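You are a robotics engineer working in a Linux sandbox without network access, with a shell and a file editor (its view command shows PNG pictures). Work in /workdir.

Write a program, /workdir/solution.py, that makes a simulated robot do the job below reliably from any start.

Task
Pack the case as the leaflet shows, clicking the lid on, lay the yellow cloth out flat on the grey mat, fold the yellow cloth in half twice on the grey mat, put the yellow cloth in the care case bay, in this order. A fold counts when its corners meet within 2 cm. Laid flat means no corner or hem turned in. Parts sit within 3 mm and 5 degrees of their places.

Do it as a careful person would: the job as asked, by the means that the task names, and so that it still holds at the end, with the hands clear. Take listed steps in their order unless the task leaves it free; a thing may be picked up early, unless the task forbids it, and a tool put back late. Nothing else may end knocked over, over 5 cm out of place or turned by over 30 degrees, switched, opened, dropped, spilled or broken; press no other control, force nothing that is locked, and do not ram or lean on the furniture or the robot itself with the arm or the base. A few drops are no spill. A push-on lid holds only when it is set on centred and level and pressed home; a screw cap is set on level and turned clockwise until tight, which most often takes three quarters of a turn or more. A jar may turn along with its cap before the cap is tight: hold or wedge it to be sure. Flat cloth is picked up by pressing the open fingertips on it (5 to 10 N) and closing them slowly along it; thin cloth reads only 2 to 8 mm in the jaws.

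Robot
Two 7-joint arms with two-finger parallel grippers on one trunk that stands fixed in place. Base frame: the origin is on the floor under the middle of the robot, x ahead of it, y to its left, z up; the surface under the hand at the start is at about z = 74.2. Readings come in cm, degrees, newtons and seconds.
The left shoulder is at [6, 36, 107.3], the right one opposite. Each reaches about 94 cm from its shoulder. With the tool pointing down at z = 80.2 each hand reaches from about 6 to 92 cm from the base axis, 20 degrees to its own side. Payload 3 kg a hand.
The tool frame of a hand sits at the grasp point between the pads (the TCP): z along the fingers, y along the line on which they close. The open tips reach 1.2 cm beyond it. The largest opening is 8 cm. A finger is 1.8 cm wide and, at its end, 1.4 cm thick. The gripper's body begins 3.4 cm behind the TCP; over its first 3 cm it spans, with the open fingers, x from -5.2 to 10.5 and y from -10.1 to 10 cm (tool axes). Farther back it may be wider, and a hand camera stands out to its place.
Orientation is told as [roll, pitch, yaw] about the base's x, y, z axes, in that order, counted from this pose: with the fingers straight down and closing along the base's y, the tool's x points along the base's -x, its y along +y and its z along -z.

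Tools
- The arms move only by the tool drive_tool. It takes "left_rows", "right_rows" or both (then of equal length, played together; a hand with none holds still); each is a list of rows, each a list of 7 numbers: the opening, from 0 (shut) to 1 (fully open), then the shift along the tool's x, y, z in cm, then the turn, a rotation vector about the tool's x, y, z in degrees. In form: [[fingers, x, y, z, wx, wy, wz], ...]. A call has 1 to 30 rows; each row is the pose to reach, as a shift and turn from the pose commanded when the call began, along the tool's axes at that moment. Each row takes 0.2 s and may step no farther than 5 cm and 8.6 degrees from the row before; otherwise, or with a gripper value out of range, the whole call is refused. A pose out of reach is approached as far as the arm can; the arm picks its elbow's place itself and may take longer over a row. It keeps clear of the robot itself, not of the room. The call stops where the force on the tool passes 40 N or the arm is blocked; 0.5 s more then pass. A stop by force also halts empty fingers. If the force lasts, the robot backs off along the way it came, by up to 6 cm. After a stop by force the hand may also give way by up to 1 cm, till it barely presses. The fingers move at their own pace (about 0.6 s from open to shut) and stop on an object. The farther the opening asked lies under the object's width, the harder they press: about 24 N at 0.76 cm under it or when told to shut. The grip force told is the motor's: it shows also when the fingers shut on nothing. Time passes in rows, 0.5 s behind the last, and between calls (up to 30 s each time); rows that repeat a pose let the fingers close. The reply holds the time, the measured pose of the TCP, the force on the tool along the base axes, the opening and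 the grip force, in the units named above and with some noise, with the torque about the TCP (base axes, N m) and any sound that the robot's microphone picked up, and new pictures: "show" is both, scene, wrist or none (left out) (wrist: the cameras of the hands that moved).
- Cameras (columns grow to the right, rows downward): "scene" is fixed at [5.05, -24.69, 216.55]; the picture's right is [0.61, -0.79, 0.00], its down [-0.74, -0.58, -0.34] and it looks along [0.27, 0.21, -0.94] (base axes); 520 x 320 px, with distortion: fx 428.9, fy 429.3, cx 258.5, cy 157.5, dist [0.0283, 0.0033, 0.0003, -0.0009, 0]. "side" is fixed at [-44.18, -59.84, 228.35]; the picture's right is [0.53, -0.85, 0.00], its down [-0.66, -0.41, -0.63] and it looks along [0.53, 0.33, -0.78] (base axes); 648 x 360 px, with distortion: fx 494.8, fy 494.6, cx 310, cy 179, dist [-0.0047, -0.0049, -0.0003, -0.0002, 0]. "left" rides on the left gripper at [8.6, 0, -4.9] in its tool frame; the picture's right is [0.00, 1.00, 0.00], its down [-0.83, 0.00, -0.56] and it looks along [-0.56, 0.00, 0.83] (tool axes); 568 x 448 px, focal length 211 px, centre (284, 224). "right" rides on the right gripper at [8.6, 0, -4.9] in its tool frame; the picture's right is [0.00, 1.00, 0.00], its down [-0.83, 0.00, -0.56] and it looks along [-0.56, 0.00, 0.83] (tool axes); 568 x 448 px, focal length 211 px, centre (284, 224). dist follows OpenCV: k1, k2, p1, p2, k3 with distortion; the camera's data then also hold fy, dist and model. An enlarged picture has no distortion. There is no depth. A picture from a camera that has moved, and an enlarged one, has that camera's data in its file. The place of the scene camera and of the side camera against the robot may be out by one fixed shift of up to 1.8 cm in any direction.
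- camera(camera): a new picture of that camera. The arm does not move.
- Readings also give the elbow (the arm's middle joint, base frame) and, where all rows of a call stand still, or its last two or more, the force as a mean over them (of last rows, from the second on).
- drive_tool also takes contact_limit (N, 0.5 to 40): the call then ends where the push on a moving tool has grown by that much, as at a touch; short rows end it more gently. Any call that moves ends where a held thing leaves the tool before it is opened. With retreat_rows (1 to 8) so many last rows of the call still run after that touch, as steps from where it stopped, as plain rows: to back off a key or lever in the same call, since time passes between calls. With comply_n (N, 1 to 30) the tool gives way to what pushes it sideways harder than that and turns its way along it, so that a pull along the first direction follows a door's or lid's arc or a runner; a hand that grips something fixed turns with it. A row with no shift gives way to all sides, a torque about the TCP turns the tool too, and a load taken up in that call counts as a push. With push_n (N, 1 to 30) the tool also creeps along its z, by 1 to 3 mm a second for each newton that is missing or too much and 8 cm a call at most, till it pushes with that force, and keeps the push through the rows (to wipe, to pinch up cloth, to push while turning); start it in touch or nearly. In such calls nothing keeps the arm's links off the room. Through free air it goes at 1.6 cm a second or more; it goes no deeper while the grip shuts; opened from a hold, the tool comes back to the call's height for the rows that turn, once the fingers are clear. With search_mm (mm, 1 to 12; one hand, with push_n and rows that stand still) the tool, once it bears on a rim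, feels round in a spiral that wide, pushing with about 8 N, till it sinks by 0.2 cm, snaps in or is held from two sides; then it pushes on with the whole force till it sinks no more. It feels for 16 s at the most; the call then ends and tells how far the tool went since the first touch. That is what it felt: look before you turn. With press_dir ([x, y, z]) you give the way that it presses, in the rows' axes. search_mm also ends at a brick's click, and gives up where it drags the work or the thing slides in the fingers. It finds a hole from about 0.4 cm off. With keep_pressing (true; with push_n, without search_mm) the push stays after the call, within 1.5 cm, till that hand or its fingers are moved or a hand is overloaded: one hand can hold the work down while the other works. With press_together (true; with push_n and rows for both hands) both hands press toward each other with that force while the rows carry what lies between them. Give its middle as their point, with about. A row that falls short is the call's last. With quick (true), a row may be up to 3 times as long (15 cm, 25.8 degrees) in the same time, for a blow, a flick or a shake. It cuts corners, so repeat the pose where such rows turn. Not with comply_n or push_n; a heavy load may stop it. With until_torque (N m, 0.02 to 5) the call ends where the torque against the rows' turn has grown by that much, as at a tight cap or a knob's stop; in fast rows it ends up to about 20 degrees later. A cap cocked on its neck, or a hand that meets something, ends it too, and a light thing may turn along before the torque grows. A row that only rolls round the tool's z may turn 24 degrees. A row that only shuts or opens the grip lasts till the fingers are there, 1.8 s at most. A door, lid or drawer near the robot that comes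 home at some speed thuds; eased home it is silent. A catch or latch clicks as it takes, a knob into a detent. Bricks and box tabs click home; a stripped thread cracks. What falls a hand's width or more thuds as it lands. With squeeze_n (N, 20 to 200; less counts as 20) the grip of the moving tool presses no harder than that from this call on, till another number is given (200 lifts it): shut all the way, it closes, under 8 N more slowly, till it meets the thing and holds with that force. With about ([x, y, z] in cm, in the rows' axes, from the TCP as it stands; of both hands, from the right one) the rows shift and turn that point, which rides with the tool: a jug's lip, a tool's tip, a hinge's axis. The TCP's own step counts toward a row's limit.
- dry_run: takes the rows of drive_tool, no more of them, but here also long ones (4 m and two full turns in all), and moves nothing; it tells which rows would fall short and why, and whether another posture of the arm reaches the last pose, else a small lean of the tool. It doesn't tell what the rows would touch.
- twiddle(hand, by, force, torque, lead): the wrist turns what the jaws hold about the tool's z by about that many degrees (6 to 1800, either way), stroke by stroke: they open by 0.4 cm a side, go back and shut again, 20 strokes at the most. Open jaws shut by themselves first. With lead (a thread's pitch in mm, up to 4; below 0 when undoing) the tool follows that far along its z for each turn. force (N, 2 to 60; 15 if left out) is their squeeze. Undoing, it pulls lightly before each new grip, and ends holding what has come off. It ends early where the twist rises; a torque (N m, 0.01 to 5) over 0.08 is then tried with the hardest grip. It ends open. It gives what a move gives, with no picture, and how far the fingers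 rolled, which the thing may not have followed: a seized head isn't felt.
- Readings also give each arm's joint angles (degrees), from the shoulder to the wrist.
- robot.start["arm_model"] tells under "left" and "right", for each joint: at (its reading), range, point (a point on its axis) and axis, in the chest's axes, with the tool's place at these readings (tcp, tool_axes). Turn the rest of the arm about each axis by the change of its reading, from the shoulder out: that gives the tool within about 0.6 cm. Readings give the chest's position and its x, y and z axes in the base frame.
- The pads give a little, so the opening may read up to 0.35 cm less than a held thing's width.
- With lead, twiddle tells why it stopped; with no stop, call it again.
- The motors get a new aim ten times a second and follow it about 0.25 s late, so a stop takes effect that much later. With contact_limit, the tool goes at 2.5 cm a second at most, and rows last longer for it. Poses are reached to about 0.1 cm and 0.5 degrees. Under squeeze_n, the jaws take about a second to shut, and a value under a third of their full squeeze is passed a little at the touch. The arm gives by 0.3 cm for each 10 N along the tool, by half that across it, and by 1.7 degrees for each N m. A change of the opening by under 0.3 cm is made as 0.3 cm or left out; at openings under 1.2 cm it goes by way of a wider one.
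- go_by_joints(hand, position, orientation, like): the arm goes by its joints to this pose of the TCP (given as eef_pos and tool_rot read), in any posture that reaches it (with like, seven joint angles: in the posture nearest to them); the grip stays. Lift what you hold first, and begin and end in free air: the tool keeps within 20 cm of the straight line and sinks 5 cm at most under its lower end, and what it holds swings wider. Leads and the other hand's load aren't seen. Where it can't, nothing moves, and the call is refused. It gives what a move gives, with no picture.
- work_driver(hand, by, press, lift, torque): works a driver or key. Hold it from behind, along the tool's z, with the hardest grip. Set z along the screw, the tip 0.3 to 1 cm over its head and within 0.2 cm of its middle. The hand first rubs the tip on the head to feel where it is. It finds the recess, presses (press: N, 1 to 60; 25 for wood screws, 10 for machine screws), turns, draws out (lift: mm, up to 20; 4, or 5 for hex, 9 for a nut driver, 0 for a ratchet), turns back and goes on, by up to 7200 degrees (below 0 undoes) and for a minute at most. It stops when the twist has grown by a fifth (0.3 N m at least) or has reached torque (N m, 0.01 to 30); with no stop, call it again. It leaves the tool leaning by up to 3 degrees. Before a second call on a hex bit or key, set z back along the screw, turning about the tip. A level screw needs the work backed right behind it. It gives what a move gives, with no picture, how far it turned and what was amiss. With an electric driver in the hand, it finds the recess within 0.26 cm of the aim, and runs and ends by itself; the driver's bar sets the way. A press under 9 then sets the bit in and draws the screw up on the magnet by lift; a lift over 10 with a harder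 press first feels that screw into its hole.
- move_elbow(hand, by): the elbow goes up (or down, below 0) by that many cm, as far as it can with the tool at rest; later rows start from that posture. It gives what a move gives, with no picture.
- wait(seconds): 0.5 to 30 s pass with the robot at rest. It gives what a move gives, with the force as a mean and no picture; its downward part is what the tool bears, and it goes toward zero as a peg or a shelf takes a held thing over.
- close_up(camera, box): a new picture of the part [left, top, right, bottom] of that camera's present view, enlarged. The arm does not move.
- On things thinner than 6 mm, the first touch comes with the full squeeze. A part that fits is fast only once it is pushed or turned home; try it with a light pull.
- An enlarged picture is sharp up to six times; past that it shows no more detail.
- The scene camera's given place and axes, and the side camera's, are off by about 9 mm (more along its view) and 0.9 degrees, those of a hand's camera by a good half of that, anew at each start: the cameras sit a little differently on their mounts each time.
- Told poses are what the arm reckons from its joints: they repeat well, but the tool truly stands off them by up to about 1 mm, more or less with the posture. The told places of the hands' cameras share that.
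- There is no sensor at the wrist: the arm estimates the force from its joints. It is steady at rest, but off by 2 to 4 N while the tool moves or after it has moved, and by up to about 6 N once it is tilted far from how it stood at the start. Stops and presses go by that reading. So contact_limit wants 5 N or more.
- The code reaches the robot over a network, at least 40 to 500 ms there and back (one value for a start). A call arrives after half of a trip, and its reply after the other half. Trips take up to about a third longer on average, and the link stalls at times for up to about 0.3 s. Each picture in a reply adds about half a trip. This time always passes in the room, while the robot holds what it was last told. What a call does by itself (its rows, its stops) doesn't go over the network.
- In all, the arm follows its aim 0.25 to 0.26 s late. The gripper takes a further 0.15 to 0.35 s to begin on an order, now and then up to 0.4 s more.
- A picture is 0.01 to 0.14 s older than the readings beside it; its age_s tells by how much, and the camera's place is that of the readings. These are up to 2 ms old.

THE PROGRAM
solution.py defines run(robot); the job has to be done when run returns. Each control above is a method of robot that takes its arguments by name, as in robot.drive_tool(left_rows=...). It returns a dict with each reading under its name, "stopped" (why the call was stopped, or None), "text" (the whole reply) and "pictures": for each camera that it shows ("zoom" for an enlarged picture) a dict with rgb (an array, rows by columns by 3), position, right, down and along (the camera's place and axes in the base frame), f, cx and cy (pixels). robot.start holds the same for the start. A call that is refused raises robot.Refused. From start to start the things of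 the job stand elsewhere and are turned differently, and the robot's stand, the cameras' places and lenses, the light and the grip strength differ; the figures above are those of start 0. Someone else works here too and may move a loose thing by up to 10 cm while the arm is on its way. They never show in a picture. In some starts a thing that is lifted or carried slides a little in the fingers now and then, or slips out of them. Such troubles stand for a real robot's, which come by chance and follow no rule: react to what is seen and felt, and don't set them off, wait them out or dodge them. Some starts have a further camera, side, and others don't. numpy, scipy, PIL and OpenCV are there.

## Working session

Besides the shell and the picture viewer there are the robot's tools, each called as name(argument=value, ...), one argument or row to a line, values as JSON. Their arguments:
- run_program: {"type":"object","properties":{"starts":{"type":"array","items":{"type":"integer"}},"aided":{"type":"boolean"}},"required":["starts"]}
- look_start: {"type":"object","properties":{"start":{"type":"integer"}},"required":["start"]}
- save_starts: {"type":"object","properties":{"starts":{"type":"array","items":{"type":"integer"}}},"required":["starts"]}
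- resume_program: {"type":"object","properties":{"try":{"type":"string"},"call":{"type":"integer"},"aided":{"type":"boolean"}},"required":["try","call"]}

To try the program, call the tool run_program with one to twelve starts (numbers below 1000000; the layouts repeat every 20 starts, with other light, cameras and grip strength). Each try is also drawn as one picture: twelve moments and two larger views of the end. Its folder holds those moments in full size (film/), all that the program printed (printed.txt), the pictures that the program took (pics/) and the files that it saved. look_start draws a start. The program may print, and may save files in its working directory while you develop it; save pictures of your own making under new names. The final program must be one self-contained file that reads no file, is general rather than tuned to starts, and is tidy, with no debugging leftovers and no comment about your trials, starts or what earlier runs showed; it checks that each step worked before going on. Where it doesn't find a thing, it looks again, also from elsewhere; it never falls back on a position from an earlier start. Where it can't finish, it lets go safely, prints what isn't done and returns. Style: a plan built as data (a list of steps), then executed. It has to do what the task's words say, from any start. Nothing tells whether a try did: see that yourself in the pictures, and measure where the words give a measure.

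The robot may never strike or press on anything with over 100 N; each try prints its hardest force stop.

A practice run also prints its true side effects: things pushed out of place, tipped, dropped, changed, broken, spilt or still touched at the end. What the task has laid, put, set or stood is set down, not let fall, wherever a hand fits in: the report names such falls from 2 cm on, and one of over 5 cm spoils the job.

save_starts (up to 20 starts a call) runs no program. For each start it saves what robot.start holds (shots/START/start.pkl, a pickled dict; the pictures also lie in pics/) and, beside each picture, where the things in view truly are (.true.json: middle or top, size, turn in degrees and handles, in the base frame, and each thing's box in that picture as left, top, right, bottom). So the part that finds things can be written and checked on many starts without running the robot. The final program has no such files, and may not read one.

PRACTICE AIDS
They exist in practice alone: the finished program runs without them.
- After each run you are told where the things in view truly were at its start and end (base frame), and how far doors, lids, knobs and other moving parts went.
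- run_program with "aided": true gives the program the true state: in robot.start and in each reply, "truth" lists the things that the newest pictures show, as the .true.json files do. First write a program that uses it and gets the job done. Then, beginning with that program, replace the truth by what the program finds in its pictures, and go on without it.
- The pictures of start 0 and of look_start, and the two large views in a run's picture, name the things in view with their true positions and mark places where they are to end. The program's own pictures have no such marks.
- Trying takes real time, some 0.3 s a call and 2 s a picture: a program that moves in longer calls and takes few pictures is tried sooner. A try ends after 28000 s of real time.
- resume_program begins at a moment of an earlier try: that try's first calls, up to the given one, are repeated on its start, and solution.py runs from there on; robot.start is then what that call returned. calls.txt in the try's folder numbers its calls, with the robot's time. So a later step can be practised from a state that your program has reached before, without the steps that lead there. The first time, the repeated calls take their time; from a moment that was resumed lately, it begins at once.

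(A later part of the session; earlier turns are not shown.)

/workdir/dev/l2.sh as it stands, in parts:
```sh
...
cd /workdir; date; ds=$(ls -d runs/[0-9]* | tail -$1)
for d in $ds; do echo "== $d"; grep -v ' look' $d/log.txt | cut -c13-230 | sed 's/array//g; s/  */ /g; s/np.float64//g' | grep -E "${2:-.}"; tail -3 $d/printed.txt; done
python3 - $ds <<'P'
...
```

```bash
cd /workdir; for s in 61 62 63; do echo "== $s"; awk '/PACKED/{on=1} on{print}' runs/103_start$s/log.txt | grep -E 'spread|hem|curl|flat\?|mended|lay again|open up|failed|TROUBLE' | cut -c1-200 | head -60; done
```

```text
== 61
 312.9  405 spread [[66.8,38.0,-0.1],[64.7,29.4,0.4],[75.9,17.9,-0.1],[64.3,23.5,-0.1]] 0.26 4.4 {13:5.9}
 312.9  405    hem [4.57 4.21 5.88 4.16] 0.25 0 0
 312.9  405 open up
 464.2  854 spread [[41.9,-22.5,0.1],[70.8,-19.8,0.1],[71.8,5.2,0.6],[68.7,-21.8,0.1]] 0.51 2.0 {13:2.9}
 464.2  854    hem [7.36 7.06 6.55 4.14] 0.48 0 0
 464.2  854 open up
 695.8 1535 spread [[71.6,-20.6,3.2],[70.8,4.7,0.1],[43.4,7.6,0.9],[45.0,-20.7,1.8]] 0.96 3.2 {}
 695.8 1535    hem [1.71 5.29 1.45 0.8 ] 0.95 0 0
 731.1 1596 spread [[67.3,-22.9,0.1],[66.1,4.5,0.1],[38.6,7.7,0.4],[39.1,-21.2,1.9]] 1.0 1.9 {}
 731.1 1596    hem [1.1  2.4  1.34 0.71] 1.0 1 0
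 757.7 1631 spread [[70.5,-22.3,0.1],[70.7,5.5,0.1],[43.3,9.6,0.4],[42.6,-19.0,1.8]] 1.0 1.8 {}
 757.7 1631    hem [1.11 2.14 1.38 0.98] 0.99 2 0
 761.9 1638 curl [ 41.36 -19.79] 1.36 true 3 1.5
 765.0 1642 curl [ 70.28 -21.85] -0.2 true 0 0.5
 773.4 1651 curl [72.35  7.71] 1.48 true 1 2.8
 776.5 1656 curl [43.3   9.49] 0.06 true 2 0.1
 797.9 1689    mended False [[69.8,-22.7,0.1],[70.0,4.8,0.1],[42.8,9.1,0.4],[41.2,-19.6,0.5]] 0.98 1.0 {}
 819.2 1719    mended True [[69.8,-22.7,0.1],[69.7,4.5,0.1],[42.8,9.1,0.4],[41.2,-19.6,0.5]] 0.98 1.0 {}
 827.4 1727 spread [[69.8,-22.7,0.1],[69.7,4.5,0.1],[42.8,9.1,0.4],[41.2,-19.6,0.5]] 0.98 1.0 {}
 827.4 1727    hem [1.   1.97 1.4  0.58] 0.98 2 1
 831.7 1732 curl [ 41.14 -20.12] 0.7 true 3 0.5
 834.4 1736 curl [ 69.64 -22.38] -0.06 true 0 0.4
 842.3 1744 curl [71.6   6.59] 1.59 true 1 2.8
 845.1 1747 curl [42.84  8.96] 0.06 true 2 0.1
 859.0 1783    mended True [[69.8,-22.7,0.1],[69.4,4.4,0.1],[42.8,9.1,0.4],[41.2,-19.6,0.5]] 0.97 1.0 {}
 867.9 1796 spread [[69.8,-22.7,0.1],[69.4,4.4,0.1],[42.8,9.1,0.4],[41.2,-19.6,0.5]] 0.97 1.0 {}
 867.9 1796    hem [0.97 1.83 1.43 0.65] 0.97 2 2
 872.0 1802 curl [ 41.13 -20.09] 0.7 true 3 0.5
 875.0 1806 curl [ 69.65 -22.39] -0.1 true 0 0.3
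 883.4 1818 curl [71.35  6.09] 1.42 true 1 2.6
 886.3 1821 curl [42.84  8.99] 0.09 true 2 0.1
 919.5 1853 spread [[67.6,-22.2,0.1],[65.8,4.9,0.1],[38.2,7.8,0.4],[38.1,-21.7,0.6]] 0.99 0.7 {}
 919.5 1853    hem [0.68 1.85 1.36 0.61] 1.0 3 1
 923.7 1857 curl [ 38.28 -22.08] 0.52 true 3 0.4
 927.2 1863 curl [ 67.37 -21.98] -0.04 true 0 0.3
 934.9 1876 curl [67.47  7.19] 1.56 true 1 2.8
 937.8 1882 curl [38.38  7.52] -0.12 true 2 0.3
 952.0 1924    mended True [[67.6,-22.2,0.1],[65.7,4.9,0.1],[38.2,7.8,0.4],[38.1,-21.7,0.6]] 0.98 0.8 {}
 959.9 1939 spread [[67.6,-22.2,0.1],[65.7,4.9,0.1],[38.2,7.8,0.4],[38.1,-21.7,0.6]] 0.98 0.8 {}
 959.9 1939    hem [0.72 1.75 1.31 0.66] 0.99 3 2
 964.2 1947 curl [ 38.36 -22.07] 0.46 true 3 0.5
 967.0 1950 curl [ 67.36 -21.99] -0.1 true 0 0.3
 974.6 1959 curl [67.29  6.97] 1.45 true 1 2.6
 977.5 1964 curl [38.38  7.5 ] -0.17 true 2 0.4
1004.1 2008 spread [[73.6,-22.3,0.1],[73.5,5.5,0.1],[46.0,9.3,0.4],[44.3,-19.8,0.6]] 1.0 0.6 {}
1004.1 2008    hem [0.72 2.15 1.06 0.49] 1.0 4 1
1009.1 2016 curl [ 44.44 -20.09] 0.52 true 3 0.3
1011.9 2021 curl [ 73.41 -21.96] -0.14 true 0 0.4
1020.4 2033 curl [75.22  7.5 ] 1.53 true 1 2.6
1023.3 2036 curl [46.18  9.24] 0.0 true 2 0.2
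1037.2 2060    mended True [[73.6,-22.3,0.1],[73.1,5.3,0.1],[46.0,9.3,0.4],[44.3,-19.8,0.6]] 1.0 0.8 {}
1045.5 2068 spread [[73.6,-22.3,0.1],[73.1,5.3,0.1],[46.0,9.3,0.4],[44.3,-19.8,0.6]] 1.0 0.8 {}
1045.5 2068    hem [0.72 1.92 1.33 0.59] 0.99 4 2
1049.8 2075 curl [ 44.42 -20.03] 0.49 true 3 0.3
1052.9 2081 curl [ 73.39 -21.96] -0.14 true 0 0.4
1060.6 2089 curl [75.16  7.12] 1.45 true 1 2.7
1063.6 2094 curl [46.2   9.26] -0.02 true 2 0.2
1088.5 2148 spread [[67.8,-22.1,0.1],[65.7,5.0,0.1],[38.2,7.6,0.4],[38.3,-21.9,0.6]] 0.99 0.6 {}
1088.5 2148    hem [0.66 1.7  1.32 0.6 ] 0.99 5 1
1092.8 2152 curl [ 38.62 -22.21] 0.43 true 3 0.4
== 62
 361.5  446 spread [[60.5,36.4,-0.1],[61.2,27.0,-0.1],[71.1,18.2,-0.1],[72.2,18.9,-0.1]] 0.23 6.0 {23:1.3}
 361.5  446    hem [4.96 4.93 5.22 4.03] 0.22 0 0
 361.5  446 open up
 534.8  908 spread [[39.4,8.0,0.1],[38.6,-19.9,0.3],[66.7,-19.3,1.5],[62.1,2.7,0.1]] 0.91 2.4 {}
 534.8  908    hem [1.62 4.54 1.77 0.63] 0.9 0 0
 562.7  954 spread [[33.2,7.4,0.1],[33.7,-22.2,0.3],[62.9,-21.3,0.7],[60.8,3.7,0.1]] 0.98 2.1 {}
 562.7  954    hem [0.53 1.96 1.89 0.48] 0.99 1 0
 589.2 1001 spread [[35.1,6.7,0.1],[36.3,-22.8,0.3],[65.7,-21.2,0.6],[62.4,5.9,0.1]] 1.0 1.0 {}
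 589.2 1001    hem [0.74 1.28 1.54 0.52] 1.0 2 0
 593.8 1006 curl [ 36.38 -22.86] 0.42 true 1 0.1
 596.9 1010 curl [ 65.61 -21.47] 0.44 true 2 0.3
 605.7 1021 curl [64.33  8.03] 1.4 true 3 2.9
 609.7 1027 curl [35.06  6.82] 0.19 true 0 0.1
 624.6 1058    mended True [[35.1,6.7,0.1],[36.3,-22.8,0.3],[65.7,-21.1,0.6],[62.3,6.2,0.1]] 1.0 0.7 {}
 633.2 1070 spread [[35.1,6.7,0.1],[36.3,-22.8,0.3],[65.7,-21.1,0.6],[62.3,6.2,0.1]] 1.0 0.7 {}
 633.2 1070    hem [0.54 1.21 1.33 0.39] 1.0 2 1
 637.7 1077 curl [ 36.4  -22.86] 0.39 true 1 0.1
 640.8 1082 curl [ 65.63 -21.42] 0.46 true 2 0.3
 648.8 1093 curl [64.33  7.88] 1.35 true 3 2.6
 652.0 1097 curl [35.05  6.8 ] 0.19 true 0 0.1
 666.8 1127    mended True [[35.1,6.7,0.1],[36.3,-22.8,0.3],[65.7,-21.1,0.6],[62.1,5.9,0.1]] 1.0 0.9 {}
 674.6 1136 spread [[35.1,6.7,0.1],[36.3,-22.8,0.3],[65.7,-21.1,0.6],[62.1,5.9,0.1]] 1.0 0.9 {}
 674.6 1136    hem [0.58 1.62 1.54 0.57] 0.99 2 2
 679.2 1142 curl [ 36.37 -22.88] 0.38 true 1 0.1
 682.3 1146 curl [ 65.61 -21.44] 0.47 true 2 0.4
 698.5 1162 curl [63.2  7.5] 0.64 true 3 1.9
 701.6 1167 curl [35.04  6.77] 0.23 true 0 0.1
 701.6 1167 flat? 858.24 [29.06 26.93 28.35 29.2 ] [0.26 0.45 3.34 0.27] [0.37 0.75 1.77 0.36] 15.57
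 726.8 1205 spread [[34.3,7.2,0.1],[35.4,-22.4,0.3],[64.9,-21.0,0.5],[62.1,5.9,0.1]] 1.0 0.9 {}
 726.8 1205    hem [0.6  1.38 1.42 0.37] 1.0 3 1
 731.4 1209 curl [ 35.33 -22.35] 0.42 true 1 0.1
 734.3 1213 curl [ 64.75 -21.38] 0.53 true 2 0.4
 742.2 1228 curl [63.3   7.99] 1.22 true 3 2.4
 745.4 1233 curl [34.45  7.42] 0.12 true 0 0.3
 760.1 1275    mended True [[34.3,7.2,0.1],[35.4,-22.4,0.3],[64.9,-21.0,0.5],[61.9,5.9,0.1]] 1.0 1.0 {}
 768.9 1291 spread [[34.3,7.2,0.1],[35.4,-22.4,0.3],[64.9,-21.0,0.5],[61.9,5.9,0.1]] 1.0 1.0 {}
 768.9 1291    hem [0.55 1.44 1.58 0.53] 1.0 3 2
 773.3 1297 curl [ 35.38 -22.42] 0.41 true 1 0.0
 776.2 1300 curl [ 64.79 -21.36] 0.49 true 2 0.4
 785.0 1310 curl [63.27  7.79] 1.29 true 3 2.3
 789.0 1316 curl [34.45  7.42] 0.15 true 0 0.3
 815.1 1350 spread [[38.4,7.9,0.1],[38.9,-21.4,0.3],[68.4,-20.9,0.5],[66.1,7.0,0.1]] 1.0 0.5 {}
 815.1 1350    hem [0.53 1.   1.48 0.52] 1.01 4 1
 819.6 1355 curl [ 38.9  -21.51] 0.43 true 1 0.1
 822.9 1360 curl [ 68.41 -20.9 ] 0.36 true 2 0.0
 830.9 1366 curl [67.92  8.52] 1.32 true 3 2.4
 834.1 1369 curl [38.38  8.15] 0.17 true 0 0.3
 848.9 1391    mended True [[38.4,7.9,0.1],[38.9,-21.4,0.3],[68.4,-20.9,0.5],[65.8,6.6,0.1]] 1.0 0.9 {}
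 857.7 1398 spread [[38.4,7.9,0.1],[38.9,-21.4,0.3],[68.4,-20.9,0.5],[65.8,6.6,0.1]] 1.0 0.9 {}
 857.7 1398    hem [0.38 1.32 1.56 0.36] 1.0 4 2
 862.2 1403 curl [ 38.89 -21.49] 0.39 true 1 0.1
 865.4 1407 curl [ 68.38 -20.93] 0.32 true 2 0.0
 874.1 1421 curl [66.61  8.09] 0.43 true 3 1.7
 877.2 1426 curl [38.4   8.16] 0.2 true 0 0.3
 877.2 1426 flat? 863.34 [29.27 27.15 28.72 28.97] [0.09 0.3  3.1  0.32] [0.27 0.57 1.73 0.34] 16.95
 902.7 1459 spread [[36.2,7.6,0.1],[36.8,-22.1,0.3],[66.6,-21.1,0.5],[65.3,6.7,0.1]] 1.0 1.6 {}
 902.7 1459    hem [0.59 0.94 1.47 0.66] 1.01 5 1
 907.2 1464 curl [ 36.91 -22.01] 0.3 true 1 0.1
 910.3 1467 curl [ 66.48 -21.28] 0.33 true 2 0.2
 918.4 1475 curl [64.68  8.11] 0.59 true 3 1.5
== 63
 411.9  504 spread [[72.0,48.5,0.3],[69.4,39.0,1.6],[81.6,27.6,-0.1],[68.7,32.2,-0.1]] 0.22 6.5 {}
 411.9  504    hem [4.64 3.79 5.49 4.59] 0.21 0 0
 411.9  504 open up
 660.8 1228 spread [[48.4,-14.2,0.1],[49.7,12.8,0.1],[74.6,16.3,0.5],[73.5,-8.1,0.1]] 0.93 2.0 {}
 660.8 1228    hem [2.32 3.03 2.67 1.37] 0.92 0 0
 687.8 1268 spread [[43.1,-12.2,0.1],[43.4,15.8,0.1],[71.1,18.9,0.1],[71.7,-8.8,0.1]] 0.99 1.3 {}
 687.8 1268    hem [1.29 1.58 1.34 1.54] 1.0 1 0
 712.8 1306 spread [[46.0,-12.1,0.1],[48.0,15.5,0.1],[76.1,17.4,0.1],[75.4,-12.0,0.1]] 1.0 0.5 {}
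 712.8 1306    hem [0.77 0.89 1.15 1.6 ] 1.0 2 0
 717.5 1311 curl [ 46.14 -12.17] 0.17 true 0 0.2
 720.9 1314 curl [ 75.52 -12.38] 0.62 true 3 0.4
 729.2 1320 curl [75.85 17.31] 0.12 true 2 0.3
 732.5 1323 curl [46.45 17.27] 1.26 true 1 2.4
 747.9 1340    mended True [[46.0,-12.1,0.1],[48.2,15.3,0.1],[76.1,17.4,0.1],[75.4,-12.0,0.1]] 1.0 0.7 {}
 759.3 1346 spread [[46.0,-12.1,0.1],[48.2,15.3,0.1],[76.1,17.4,0.1],[75.4,-12.0,0.1]] 1.0 0.7 {}
 759.3 1346    hem [0.81 0.68 1.01 1.61] 1.0 2 1
 763.9 1349 curl [ 46.14 -12.19] 0.18 true 0 0.2
 767.5 1352 curl [ 75.56 -12.38] 0.65 true 3 0.4
 775.8 1357 curl [75.86 17.34] 0.11 true 2 0.3
 779.1 1360 curl [46.53 17.23] 1.36 true 1 2.6
 794.8 1385    mended True [[46.0,-12.1,0.1],[48.3,15.2,0.1],[76.1,17.4,0.1],[75.4,-12.0,0.1]] 1.0 0.8 {}
 805.6 1397 spread [[46.0,-12.1,0.1],[48.3,15.2,0.1],[76.1,17.4,0.1],[75.4,-12.0,0.1]] 1.0 0.8 {}
 805.6 1397    hem [0.87 0.81 1.15 1.62] 1.0 2 2
 810.2 1404 curl [ 46.14 -12.13] 0.13 true 0 0.1
 813.6 1409 curl [ 75.56 -12.39] 0.6 true 3 0.4
 822.1 1416 curl [75.85 17.32] 0.11 true 2 0.3
 825.5 1420 curl [47.47 17.12] 0.78 true 1 2.1
 825.5 1420 flat? 863.56 [28.77 28.99 27.39 28.9 ] [0.49 0.68 0.39 2.48] [0.54 0.57 0.29 1.66] 15.6
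 852.0 1456 spread [[45.2,-12.1,0.1],[46.4,15.8,0.1],[74.3,18.6,0.1],[74.6,-10.7,0.1]] 1.0 0.6 {}
 852.0 1456    hem [0.67 0.71 1.08 1.64] 1.01 3 1
 856.7 1461 curl [ 45.4  -12.14] 0.08 true 0 0.2
 860.0 1465 curl [ 74.78 -11.13] 0.6 true 3 0.5
 868.5 1472 curl [73.99 18.61] 0.11 true 2 0.3
 871.8 1477 curl [44.62 17.62] 1.44 true 1 2.5
 887.9 1504    mended True [[45.2,-12.1,0.1],[46.5,15.5,0.1],[74.3,18.6,0.1],[74.6,-10.7,0.1]] 1.0 0.8 {}
 898.7 1517 spread [[45.2,-12.1,0.1],[46.5,15.5,0.1],[74.3,18.6,0.1],[74.6,-10.7,0.1]] 1.0 0.8 {}
 898.7 1517    hem [0.72 0.7  1.11 1.55] 1.0 3 2
 903.5 1521 curl [ 45.4  -12.14] 0.07 true 0 0.2
 906.8 1526 curl [ 74.74 -11.13] 0.53 true 3 0.4
 915.0 1536 curl [73.96 18.53] 0.09 true 2 0.3
 918.4 1542 curl [45.23 17.55] 1.13 true 1 2.4
 918.4 1542 flat? 866.19 [28.81 28.99 27.43 29.19] [0.36 0.64 0.3  2.57] [0.47 0.51 0.4  1.62] 16.83
 945.3 1586 spread [[46.2,-12.2,0.1],[48.1,15.1,0.1],[76.0,17.7,0.1],[75.6,-11.8,0.1]] 1.0 0.9 {}
 945.3 1586    hem [0.65 0.8  1.22 1.47] 1.0 4 1
 950.1 1594 curl [ 46.32 -12.17] 0.18 true 0 0.1
 953.4 1599 curl [ 75.68 -12.11] 0.49 true 3 0.3
 961.9 1611 curl [75.78 17.66] 0.11 true 2 0.2
 965.3 1616 curl [47.08 17.27] 1.03 true 1 2.4
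 965.3 1616 flat? 863.96 [28.76 29.02 27.59 28.78] [0.33 0.49 0.43 2.62] [0.49 0.51 0.42 1.67] 15.82
 999.7 1678 spread [[45.5,-12.1,0.1],[46.5,15.8,0.1],[74.2,18.8,0.1],[74.7,-10.5,0.1]] 1.0 0.6 {}
 999.7 1678    hem [0.83 0.59 1.1  1.82] 1.0 5 1
1004.5 1683 curl [ 45.6  -11.97] -0.01 true 0 0.2
1007.8 1686 curl [ 74.84 -10.84] 0.54 true 3 0.4
1016.2 1694 curl [73.85 18.88] 0.04 true 2 0.4
1019.6 1697 curl [44.75 17.7 ] 1.44 true 1 2.6
1035.5 1727    mended True [[45.5,-12.1,0.1],[46.6,15.5,0.1],[74.2,18.8,0.1],[74.7,-10.5,0.1]] 1.0 0.8 {}
1046.3 1738 spread [[45.5,-12.1,0.1],[46.6,15.5,0.1],[74.2,18.8,0.1],[74.7,-10.5,0.1]] 1.0 0.8 {}
1046.3 1738    hem [0.77 0.62 1.21 1.79] 1.0 5 2
1051.1 1743 curl [ 45.62 -11.98] -0.0 true 0 0.2
1054.5 1747 curl [ 74.83 -10.83] 0.53 true 3 0.4
```

```bash
cd /workdir; for f in $(grep -l "lay again.*True" runs/0[6-9]*/log.txt runs/1*/log.txt); do echo "== $f"; grep -E 'spread \[|hem |flat\?|mended|lay again|open up|failed|TROUBLE|FLAT' $f | grep -v "hem " | grep -B2 -A9 "lay again.*True" | cut -c1-150 | head -30; done | head -170
```

```text
== runs/083_start21/log.txt
 659.4 1290 spread [[43.6,-20.4,0.3],[44.9,8.6,0.1],[74.0,7.6,0.1],[73.2,-21.7,0.1]] 1.0 0.7 {}
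 678.4 1310 flat? 866.59 [29.22 28.8  28.78 28.56] [0.44 0.25 0.79 0.79] [0.27 0.48 0.79 0.28] 17.92
 678.4 1311 lay again -1.62 1 0.63 True
 757.2 1432 spread [[61.0,-11.8,0.1],[67.6,-9.9,0.3],[64.9,-21.6,0.2],[43.0,-20.8,0.0]] 0.33 4.0 {}
 757.2 1432 open up
 898.4 1913 spread [[47.1,-26.6,0.1],[44.5,-0.7,0.1],[70.4,7.3,0.1],[69.7,-15.6,0.2]] 0.94 2.3 {}
 923.0 1964 spread [[47.0,-25.4,0.1],[46.6,1.0,0.1],[73.5,6.4,0.1],[70.1,-17.2,0.6]] 0.95 1.8 {}
 948.8 2010 spread [[38.0,-22.2,0.1],[38.9,5.7,0.1],[66.5,8.6,0.1],[63.7,-16.8,0.1]] 0.99 1.2 {}
 992.6 2073 spread [[37.4,-21.3,0.0],[38.9,5.6,0.1],[65.6,9.4,0.1],[63.0,-16.3,0.1]] 0.98 1.2 {}
1036.1 2120 spread [[37.0,-20.9,-0.1],[38.9,5.1,0.1],[65.2,9.7,0.0],[62.6,-16.0,0.1]] 0.97 1.2 {}
1036.1 2120 flat? 843.24 [27.59 26.61 25.39 29.03] [0.46 5.72 0.72 3.79] [2.17 1.77 0.47 2.96] 18.61
1062.4 2170 spread [[43.8,-22.3,0.1],[46.3,4.7,0.1],[73.7,7.2,0.1],[69.4,-18.8,0.2]] 1.0 0.8 {}
--
1188.2 2361 spread [[37.9,-20.2,0.1],[42.7,6.1,0.1],[68.8,8.1,0.1],[63.9,-17.4,0.2]] 0.98 1.3 {}
1188.2 2361 flat? 845.84 [25.78 29.12 25.58 28.89] [0.33 3.41 0.34 3.6 ] [0.41 3.16 0.49 2.77] 17.87
1188.2 2361 lay again 88.33 -1 1.59 True
1268.7 2569 TROUBLE lay the cloth out flat on the mat time cap
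1268.7 2569 TROUBLE lay the cloth out flat on the mat time cap
1268.7 2569 TROUBLE lay the cloth out flat on the mat time cap
1268.7 2569 TROUBLE lay the cloth out flat on the mat time cap
1268.7 2569 TROUBLE lay the cloth out flat on the mat time cap
1268.7 2569 TROUBLE lay the cloth out flat on the mat time cap
1268.7 2569 TROUBLE lay the cloth out flat on the mat time cap
== runs/083_start28/log.txt
 768.9 1613 spread [[61.0,2.9,0.5],[62.4,-26.8,0.1],[33.1,-27.3,0.1],[32.6,1.3,0.5]] 1.0 0.6 {}
 787.3 1640 flat? 859.66 [28.81 29.19 28.18 28.25] [0.35 0.47 0.6  0.86] [0.55 0.52 0.39 0.6 ] 16.04
 787.3 1640 lay again 0.89 -1 0.74 True
 908.8 2003 spread [[42.9,-2.6,0.2],[44.1,-24.2,1.3],[55.7,-24.3,0.1],[60.6,-0.9,0.9]] 0.53 3.1 {}
 908.8 2003 open up
1055.7 2488 TROUBLE lay the cloth out flat on the mat time cap
1055.7 2488 TROUBLE lay the cloth out flat on the mat time cap
1055.7 2488 TROUBLE lay the cloth out flat on the mat time cap
1055.7 2488 TROUBLE lay the cloth out flat on the mat time cap
1055.7 2488 TROUBLE lay the cloth out flat on the mat time cap
1055.7 2488 TROUBLE lay the cloth out flat on the mat time cap
1055.7 2488 TROUBLE lay the cloth out flat on the mat time cap
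== runs/083_start37/log.txt
1021.5 2284 spread [[73.0,-3.6,0.6],[43.4,-3.2,0.1],[43.0,-32.6,0.1],[71.6,-32.4,0.1]] 1.0 0.7 {}
1040.7 2306 flat? 861.79 [28.15 28.23 29.15 28.78] [0.57 1.47 0.24 1.18] [0.8  0.65 0.56 0.59] 17.9
1040.7 2306 lay again -3.94 1 0.78 True
1102.6 2478 TROUBLE lay the cloth out flat on the mat time cap
1102.6 2478 TROUBLE lay the cloth out flat on the mat time cap
1102.6 2478 TROUBLE lay the cloth out flat on the mat time cap
1102.6 2478 TROUBLE lay the cloth out flat on the mat time cap
1102.6 2478 TROUBLE lay the cloth out flat on the mat time cap
1102.6 2478 TROUBLE lay the cloth out flat on the mat time cap
1102.6 2478 TROUBLE lay the cloth out flat on the mat time cap
== runs/098_start41/log.txt
 817.0 1540 spread [[38.1,-21.9,0.1],[38.2,7.5,0.1],[67.8,7.4,0.1],[64.9,-19.4,0.1]] 0.98 0.9 {}
 856.9 1609 spread [[39.7,-23.3,0.1],[39.7,5.9,0.1],[69.0,6.0,0.1],[65.3,-19.9,0.1]] 1.0 1.4 {}
 874.3 1634 lay again -0.28 -1 0.73 True
 974.9 1936 step failed
 978.2 1940 TROUBLE lay the cloth out flat on the mat time cap
 978.2 1940 TROUBLE lay the cloth out flat on the mat time cap
 978.2 1940 TROUBLE lay the cloth out flat on the mat time cap
 978.2 1940 TROUBLE lay the cloth out flat on the mat time cap
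 978.2 1940 TROUBLE lay the cloth out flat on the mat time cap
 978.2 1940 TROUBLE lay the cloth out flat on the mat time cap
 978.2 1940 TROUBLE lay the cloth out flat on the mat time cap
== runs/103_start61/log.txt
1119.7 2201    mended True [[67.8,-22.1,0.1],[65.7,5.0,0.1],[38.2,7.6,0.4],[38.3,-21.9,0.6]] 0.98 0.7 {}
1127.7 2216 spread [[67.8,-22.1,0.1],[65.7,5.0,0.1],[38.2,7.6,0.4],[38.3,-21.9,0.6]] 0.98 0.7 {}
1153.6 2251 lay again 0.37 -1 0.58 True
1241.9 2491 step failed
1265.3 2568 TROUBLE lay the cloth out flat on the mat time cap
1265.3 2568 TROUBLE lay the cloth out flat on the mat time cap
1265.3 2568 TROUBLE lay the cloth out flat on the mat time cap
1265.3 2568 TROUBLE lay the cloth out flat on the mat time cap
1265.3 2568 TROUBLE lay the cloth out flat on the mat time cap
1265.3 2568 TROUBLE lay the cloth out flat on the mat time cap
1265.3 2568 TROUBLE lay the cloth out flat on the mat time cap
== runs/103_start62/log.txt
 902.7 1459 spread [[36.2,7.6,0.1],[36.8,-22.1,0.3],[66.6,-21.1,0.5],[65.3,6.7,0.1]] 1.0 1.6 {}
 921.7 1480 flat? 870.48 [29.42 27.25 29.26 29.34] [0.34 0.27 2.05 0.4 ] [0.26 0.23 1.55 0.25] 16.12
 921.7 1480 lay again 0.39 -1 0.66 True
1018.6 1655 step failed
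1018.6 1655 TROUBLE lay the cloth out flat on the mat time cap
1018.6 1655 TROUBLE lay the cloth out flat on the mat time cap
1018.6 1655 TROUBLE lay the cloth out flat on the mat time cap
1018.6 1655 TROUBLE lay the cloth out flat on the mat time cap
1018.6 1655 TROUBLE lay the cloth out flat on the mat time cap
1018.6 1655 TROUBLE lay the cloth out flat on the mat time cap
1018.6 1655 TROUBLE lay the cloth out flat on the mat time cap
== runs/103_start63/log.txt
1035.5 1727    mended True [[45.5,-12.1,0.1],[46.6,15.5,0.1],[74.2,18.8,0.1],[74.7,-10.5,0.1]] 1.0 0.8 {}
1046.3 1738 spread [[45.5,-12.1,0.1],[46.6,15.5,0.1],[74.2,18.8,0.1],[74.7,-10.5,0.1]] 1.0 0.8 {}
1066.5 1760 lay again 1.19 1 0.62 True
1126.6 1891 TROUBLE lay the cloth out flat on the mat time cap
1126.6 1891 TROUBLE lay the cloth out flat on the mat time cap
1126.6 1891 TROUBLE lay the cloth out flat on the mat time cap
1126.6 1891 TROUBLE lay the cloth out flat on the mat time cap
1126.6 1891 TROUBLE lay the cloth out flat on the mat time cap
1126.6 1891 TROUBLE lay the cloth out flat on the mat time cap
1126.6 1891 TROUBLE lay the cloth out flat on the mat time cap
```

```bash
cd /workdir; for f in 103_start61 103_start62 103_start63 098_start41 083_start21 083_start28 083_start37; do echo "== $f"; awk '/lay again.*True/{on=1} on{print} /spread \[|TROUBLE/{if(on) exit}' runs/$f/log.txt | grep -v "   look" | sed 's/array//g; s/np.float64//g' | cut -c1-200 ; done
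```

```text
== 103_start61
1153.6 2251 lay again 0.37 -1 0.58 True
1153.6 2251    take left -135.0 true 2 0.1
1162.5 2268 press ('l', ([40.25,  5.38,  0.37,  0.  ]), ([ 0.02, -0.06,  0.16]), (2.7))
1170.8 2290 pinch [('left', 0.22)]
1170.8 2290    pinched [[67.3,-21.9,0.1],[65.0,5.3,0.1],[37.8,5.5,0.3],[37.9,-20.6,0.6]] 0.95 1.7 {}
1170.8 2290    take right 135.0 true 3 1.3
1178.9 2311 press ('r', ([ 40.42, -19.71,   0.37,   0.  ]), ([0.  , 0.  , 0.14]), (4.1))
1181.4 2319     STOP close stopped in row 8 (right hand): the held thing left the tool; the commanded pose is now the measured one
1185.4 2328 pinch [('right', 0.08)]
1185.4 2328    pinched [[67.2,-21.9,0.1],[65.0,5.3,0.1],[37.8,5.5,0.3],[38.1,-20.0,0.8]] 0.94 1.7 {}
1185.4 2328 CLOTH LOST {'right'} [([ 40.45, -19.77,  76.45])]
1189.4 2339    take right 135.0 true 3 0.4
1194.5 2351 press ('r', ([ 40.48, -17.63,   0.37,   0.  ]), ([ 0.06, -0.02,  0.14]), (1.1))
1197.4 2358     STOP close stopped in row 6 (right hand): the force on the tool passed its limit at 40 N (the readings are from after the
1201.5 2368 pinch [('right', 0.0)]
1201.5 2368    pinched [[67.1,-22.0,0.1],[65.0,5.3,0.1],[37.8,5.5,0.4],[38.1,-20.2,0.8]] 0.94 1.8 {}
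1201.5 2368 CLOTH LOST {'right'} [([ 40.45, -17.78,  76.45])]
1205.5 2376    take right 135.0 true 3 0.3
1210.7 2392 press ('r', ([ 40.51, -17.93,   0.37,   0.  ]), ([0.06, 0.01, 0.14]), (1.8))
1213.9 2404     STOP close stopped in row 8 (right hand): the force on the tool passed its limit at 40 N (the readings are from after the
1217.9 2415 pinch [('right', 0.0)]
1217.9 2415    pinched [[67.1,-22.0,0.1],[65.0,5.3,0.1],[37.8,5.5,0.4],[38.1,-20.3,0.7]] 0.94 1.8 {}
1217.9 2415 CLOTH LOST {'right'} [([ 40.56, -17.96,  76.45])]
1222.0 2426    take right 135.0 true 3 0.3
1227.4 2441 press ('r', ([ 40.47, -18.04,   0.37,   0.  ]), ([0.04, 0.03, 0.14]), (4.5))
1234.7 2465 pinch [('right', 0.2)]
1234.7 2465    pinched [[65.5,-22.6,0.1],[64.9,5.2,0.1],[37.8,5.6,0.3],[38.2,-18.0,1.1]] 0.92 1.8 {}
1240.4 2486     STOP stopped in row 11 (left hand): the held thing left the tool; the commanded pose is now the measured one None
1240.4 2486 CLOTH LOST {'left'} [([ 39.48,   4.46, 101.16])]
1241.9 2491 step failed
1251.2 2522    hung [[51.6,-25.2,17.5],[48.4,-18.0,5.1],[53.8,-23.8,18.2],[49.7,-23.2,42.1]] 0.18 43.0 {02:2.7}
1251.2 2522     [(0.2, ([ 0. , -0.9, -1.1]))]
1265.3 2568 TROUBLE lay the cloth out flat on the mat time cap
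== 103_start62
 921.7 1480 lay again 0.39 -1 0.66 True
 921.7 1480    take left -90.0 true 0 0.4
 933.8 1497 press ('l', ([38.35,  5.98, 45.39,  0.  ]), ([-0.06, -0.06,  0.08]), (0.2))
 942.7 1520 pinch [('left', 0.0)]
 942.7 1520    pinched [[37.8,6.2,0.7],[36.3,-21.3,0.3],[66.0,-20.6,0.5],[64.8,7.5,0.1]] 1.0 1.2 {}
 942.7 1520 CLOTH LOST {'left'} [([38.33,  5.95, 76.2 ])]
 947.2 1526    take left -135.0 true 0 0.2
 955.9 1536 press ('l', ([38.7 ,  5.11,  0.39,  0.  ]), ([ 0.04, -0.13,  0.12]), (-0.7))
 956.8 1538     close again stopped in row 1 (left hand): the force on the tool passed its limit at 40 N (th 4.41
 958.8 1542     close again stopped in row 5 (left hand): the force on the tool passed its limit at 40 N (th 3.5
 963.7 1554     STOP stopped in row 1 (left hand): the force on the tool passed its limit at 40 N (the readings are from after the  None
 966.3 1557 pinch [('left', 0.07)]
 966.3 1557    pinched [[36.3,7.4,0.1],[36.3,-21.3,0.3],[66.0,-20.6,0.5],[64.8,7.5,0.1]] 1.0 1.2 {}
 966.3 1557 CLOTH LOST {'left'} [([38.61,  5.03, 76.27])]
 970.6 1564    take left -90.0 true 0 0.1
 979.4 1579 press ('l', ([38.54,  5.33, 45.39,  0.  ]), ([-0.05, -0.02,  0.1 ]), (0.6))
 982.7 1594     STOP close stopped in row 6 (left hand): the force on the tool passed its limit at 40 N (the readings are from after the 
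 987.2 1606 pinch [('left', 0.0)]
 987.2 1606    pinched [[36.5,7.3,0.1],[36.3,-21.2,0.3],[65.7,-20.4,0.5],[64.7,7.8,0.1]] 1.0 1.1 {}
 987.2 1606 CLOTH LOST {'left'} [([38.49,  5.32, 76.4 ])]
 991.7 1613    take left -180.0 true 0 0.2
1001.9 1624     STOP stopped in row 5 (left hand): the force on the tool passed its limit at 40 N (the readings are from after the  None
1001.9 1624 press ('l', ([ 38.94,   4.74, -44.61,   0.  ]), ([0.02, 0.  , 0.18]), (-0.7))
1003.9 1628     close again stopped in row 2 (left hand): the force on the tool passed its limit at 40 N (th 4.03
1007.5 1637     close again stopped in row 6 (left hand): the force on the tool passed its limit at 40 N (th 2.1
1009.1 1641     STOP close stopped in row 2 (left hand): the force on the tool passed its limit at 40 N (the readings are from after the 
1014.0 1650 pinch [('left', 0.0)]
1014.0 1650    pinched [[35.9,8.2,0.3],[36.1,-21.0,0.3],[65.7,-20.4,0.5],[64.5,8.0,0.1]] 1.0 1.1 {}
1014.0 1650 CLOTH LOST {'left'} [([38.96,  4.66, 76.47])]
1018.6 1655 step failed
1018.6 1655 TROUBLE lay the cloth out flat on the mat time cap
== 103_start63
1066.5 1760 lay again 1.19 1 0.62 True
1066.5 1760    take left -135.0 true 2 0.4
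1075.5 1770 press ('l', ([ 71.72,  16.49, -88.81,   0.  ]), ([-0.  ,  0.02,  0.11]), (3.1))
1083.8 1788 pinch [('left', 0.3)]
1083.8 1788    pinched [[45.7,-11.6,0.1],[47.3,15.7,0.1],[71.9,19.0,0.0],[74.9,-10.0,0.1]] 0.98 1.5 {}
1083.8 1788    take right 90.0 true 3 0.6
1094.7 1807 press ('r', ([72.67, -8.68, 46.19,  0.  ]), ([ 0.09, -0.01,  0.05]), (2.7))
1104.1 1826 pinch [('right', 0.22)]
1104.1 1826    pinched [[47.3,-12.9,0.1],[48.0,14.6,0.1],[71.9,18.8,0.1],[73.1,-8.2,0.5]] 0.94 1.9 {}
1113.0 1849    hung [[68.5,-12.9,9.2],[75.9,13.0,4.2],[75.7,14.4,29.0],[77.3,-9.3,29.6]] 0.17 31.1 {}
1113.0 1849     [(0.18, ([-0.1, -8.2,  0.2])), (0.22, ([ 1. ,  7.8, -0.3]))]
1126.6 1891 TROUBLE lay the cloth out flat on the mat time cap
== 098_start41
 874.3 1634 lay again -0.28 -1 0.73 True
 874.3 1634    take left -90.0 true 1 0.4
 885.5 1649 press ('l', ([41.61,  3.86, 44.72,  0.  ]), ([0.03, 0.07, 0.2 ]), (3.6))
 892.2 1672 pinch [('left', 0.22)]
 892.2 1672    pinched [[38.4,-21.9,0.1],[41.2,4.4,0.1],[67.9,7.2,0.1],[65.3,-19.9,0.1]] 0.97 2.0 {}
 892.2 1672    take right 90.0 true 0 1.8
 900.1 1698 press ('r', ([ 41.49, -21.39, -45.28,   0.  ]), ([0.01, 0.03, 0.16]), (3.8))
 907.7 1720 pinch [('right', 0.0)]
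 907.7 1720    pinched [[38.0,-21.5,0.1],[41.2,4.4,0.1],[67.4,6.9,0.1],[64.8,-20.1,0.1]] 0.97 2.1 {}
 907.7 1720 CLOTH LOST {'right'} [([ 41.53, -21.42,  76.22])]
 911.8 1735    take right 135.0 true 0 0.3
 919.7 1758 press ('r', ([ 40.24, -19.14,  -0.28,   0.  ]), ([-0.03, -0.01,  0.15]), (2.0))
 921.1 1763     close again stopped in row 2 (right hand): the force on the tool passed its limit at 40 N (t 3.81
 929.0 1785 pinch [('right', 0.0)]
 929.0 1785    pinched [[37.5,-21.7,0.1],[41.2,4.4,0.1],[67.4,6.9,0.1],[64.8,-20.1,0.1]] 0.97 2.1 {}
 929.0 1785 CLOTH LOST {'right'} [([ 40.18, -19.11,  76.49])]
 933.1 1797    take right 90.0 true 0 0.2
 941.1 1823 press ('r', ([ 39.68, -19.44, -45.28,   0.  ]), ([0.1 , 0.02, 0.13]), (2.2))
 944.4 1832     STOP close stopped in row 8 (right hand): the force on the tool passed its limit at 40 N (the readings are from after the
 948.7 1846 pinch [('right', 0.11)]
 948.7 1846    pinched [[37.9,-21.3,0.1],[41.2,4.4,0.1],[67.4,6.9,0.1],[64.7,-20.2,0.1]] 0.97 2.1 {}
 951.7 1856    take right -180.0 true 0 0.3
 961.0 1889 press ('r', ([ 40.38, -18.63,  44.72,   0.  ]), ([0.03, 0.06, 0.15]), (2.0))
 963.2 1899     close again stopped in row 4 (right hand): the force on the tool passed its limit at 40 N (t 2.77
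 964.9 1904     close again stopped in row 1 (right hand): the force on the tool passed its limit at 40 N (t 2.77
 966.5 1909     close again stopped in row 4 (right hand): the force on the tool passed its limit at 40 N (t 2.29
 966.5 1909     STOP close stopped in row 4 (right hand): the force on the tool passed its limit at 40 N (the readings are from after the
 970.6 1921 pinch [('right', 0.0)]
 970.6 1921    pinched [[37.5,-21.6,0.1],[41.2,4.4,0.1],[67.4,6.9,0.1],[64.6,-20.2,0.1]] 0.97 2.1 {}
 970.6 1921 CLOTH LOST {'right'} [([ 40.39, -18.5 ,  76.45])]
 974.9 1936 step failed
 978.2 1940 TROUBLE lay the cloth out flat on the mat time cap
== 083_start21
 678.4 1311 lay again -1.62 1 0.63 True
 678.4 1311    take left -90.0 true 2 0.2
 687.0 1318 press ('l', ([ 72.13,   5.75, -46.62,   0.  ]), ([-0.  ,  0.02,  0.16]), (4.3))
 695.4 1332 pinch [('left', 0.11)]
 695.4 1332    pinched [[44.9,-19.1,0.2],[46.6,9.5,0.1],[74.4,8.2,0.1],[74.0,-20.3,0.1]] 0.96 1.3 {}
 695.4 1332    take right 90.0 true 3 1.4
 703.9 1337 press ('r', ([ 71.42, -19.64,  43.38,   0.  ]), ([0.02, 0.  , 1.48]), (3.2))
 711.2 1343 pinch [('right', 0.0)]
 711.2 1343    pinched [[44.9,-19.1,0.2],[46.6,9.5,0.1],[74.4,8.2,0.1],[74.0,-20.3,0.1]] 0.96 1.3 {}
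 711.2 1343 CLOTH LOST {'right'} [([ 71.44, -19.59,  77.17])]
 712.8 1344    take right 90.0 true 3 1.4
 718.2 1349 press ('r', ([ 71.01, -19.21,  43.38,   0.  ]), ([ 0.02, -0.  ,  0.15]), (3.6))
 725.3 1361 pinch [('right', 0.19)]
 725.3 1361    pinched [[46.1,-20.5,0.2],[47.3,8.5,0.1],[75.7,7.1,-0.1],[72.2,-18.0,0.5]] 0.97 2.9 {}
 733.8 1378    hung [[72.0,-13.3,7.6],[67.8,-9.8,0.1],[72.1,-25.6,6.1],[73.3,-20.7,29.5]] 0.2 31.0 {}
 733.8 1378     [(0.11, ([-1.4,  0.1, -0.2])), (0.19, ([-0.8, -0.6, -1.3]))]
 757.2 1432 spread [[61.0,-11.8,0.1],[67.6,-9.9,0.3],[64.9,-21.6,0.2],[43.0,-20.8,0.0]] 0.33 4.0 {}
== 083_start28
 787.3 1640 lay again 0.89 -1 0.74 True
 787.3 1640    take left -90.0 true 3 0.1
 797.9 1656 press ('l', ([34.43, -0.41, 45.89, -0.  ]), ([ 0.06, -0.04,  0.11]), (4.6))
 806.8 1680 pinch [('left', 0.21)]
 806.8 1680    pinched [[60.1,3.7,0.6],[61.2,-25.8,0.1],[32.2,-26.3,0.1],[34.0,0.0,0.2]] 0.98 2.0 {}
 806.8 1680    take right 90.0 true 2 1.2
 809.4 1686 untwist None [129.6, 59.7, -93.7, 164.0, 78.1, 66.6, 11.8]
 823.6 1730 press ('r', ([ 34.82, -25.26, -44.11,   4.8 ]), ([ 0.  , -0.02,  0.35]), (3.8))
 831.4 1753 pinch [('right', 0.0)]
 831.4 1753    pinched [[60.1,3.7,0.6],[61.2,-25.8,0.1],[32.0,-26.3,0.1],[34.0,0.0,0.2]] 0.98 2.0 {}
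 831.4 1753 CLOTH LOST {'right'} [([ 34.78, -25.32,  76.4 ])]
 832.8 1757    take right 90.0 true 2 1.3
 837.7 1771 press ('r', ([ 35.24, -24.83, -44.11,   1.32]), ([ 0.01, -0.  ,  0.15]), (3.4))
 845.4 1795 pinch [('right', 0.0)]
 845.4 1795    pinched [[59.9,3.6,0.5],[60.8,-25.9,0.1],[32.4,-25.9,0.1],[34.0,0.0,0.2]] 0.98 2.0 {}
 845.4 1795 CLOTH LOST {'right'} [([ 35.22, -24.84,  76.38])]
 846.8 1799    take right 135.0 true 2 1.3
 854.4 1820 press ('r', ([ 35.24, -24.83,   0.89,   0.59]), ([ 0.  , -0.04,  0.39]), (3.8))
 857.9 1832     STOP close stopped in row 7 (right hand): the force on the tool passed its limit at 40 N (the readings are from after the
 862.2 1848 pinch [('right', 0.0)]
 862.2 1848    pinched [[59.9,3.6,0.5],[60.8,-25.9,0.1],[31.5,-26.4,0.1],[33.9,0.0,0.2]] 0.99 2.0 {}
 862.2 1848 CLOTH LOST {'right'} [([ 35.27, -24.86,  76.44])]
 863.4 1853    take right -180.0 true 2 1.7
 871.5 1882 press ('r', ([ 35.51, -24.54,  45.89,   0.  ]), ([-0.05,  0.01,  0.18]), (3.1))
 878.5 1905 pinch [('right', 0.39)]
 878.5 1905    pinched [[60.1,3.4,0.2],[59.5,-26.3,0.1],[32.1,-26.4,1.8],[34.0,-0.1,0.3]] 0.94 2.2 {}
 886.6 1939    hung [[36.0,-5.3,6.4],[28.4,-24.6,9.0],[28.3,-24.7,29.8],[29.9,-0.5,29.1]] 0.15 31.2 {}
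 886.6 1939     [(0.18, ([-0.9,  6.4,  0. ])), (0.21, ([-2.5, -7.2, -0.2]))]
 908.8 2003 spread [[42.9,-2.6,0.2],[44.1,-24.2,1.3],[55.7,-24.3,0.1],[60.6,-0.9,0.9]] 0.53 3.1 {}
== 083_start37
1040.7 2306 lay again -3.94 1 0.78 True
1040.7 2306    take left -90.0 true 0 0.4
1048.5 2319 press ('l', ([ 71.22,  -5.6 , -48.94,  -3.93]), ([-0.  ,  0.05,  0.17]), (4.4))
1056.3 2340 pinch [('left', 0.0)]
1056.3 2340    pinched [[73.2,-3.5,0.6],[44.9,-2.4,0.1],[44.0,-31.1,0.1],[72.1,-31.4,0.1]] 0.98 1.2 {}
1056.3 2340 CLOTH LOST {'left'} [([71.23, -5.6 , 76.12])]
1057.6 2342    take left -90.0 true 0 0.6
1062.0 2351 press ('l', ([ 70.77,  -5.99, -48.94,  -3.44]), ([ 0.06, -0.08,  0.2 ]), (3.7))
1068.5 2374 pinch [('left', 0.19)]
1068.5 2374    pinched [[71.2,-4.0,0.1],[46.0,-1.5,0.1],[45.0,-30.1,0.1],[72.7,-30.4,0.1]] 0.93 2.3 {}
1068.5 2374    take right 90.0 true 3 2.4
1076.4 2397 press ('r', ([ 69.52, -30.38,  41.06,   0.  ]), ([-0.01,  0.02,  0.24]), (3.7))
1083.3 2420 pinch [('right', 0.21)]
1083.3 2420    pinched [[71.1,-3.8,0.1],[46.3,-1.7,0.1],[45.5,-30.8,0.1],[72.0,-29.8,0.1]] 0.95 2.3 {}
1091.3 2444    hung [[80.1,-5.1,29.4],[78.0,-0.4,6.8],[68.3,-26.6,6.9],[78.6,-30.4,27.9]] 0.2 31.1 {}
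1091.3 2444     [(0.29, ([-0.7,  2.3, -3.1])), (0.19, ([ 0.5, -4.7,  0.7]))]
1102.6 2478 TROUBLE lay the cloth out flat on the mat time cap
```

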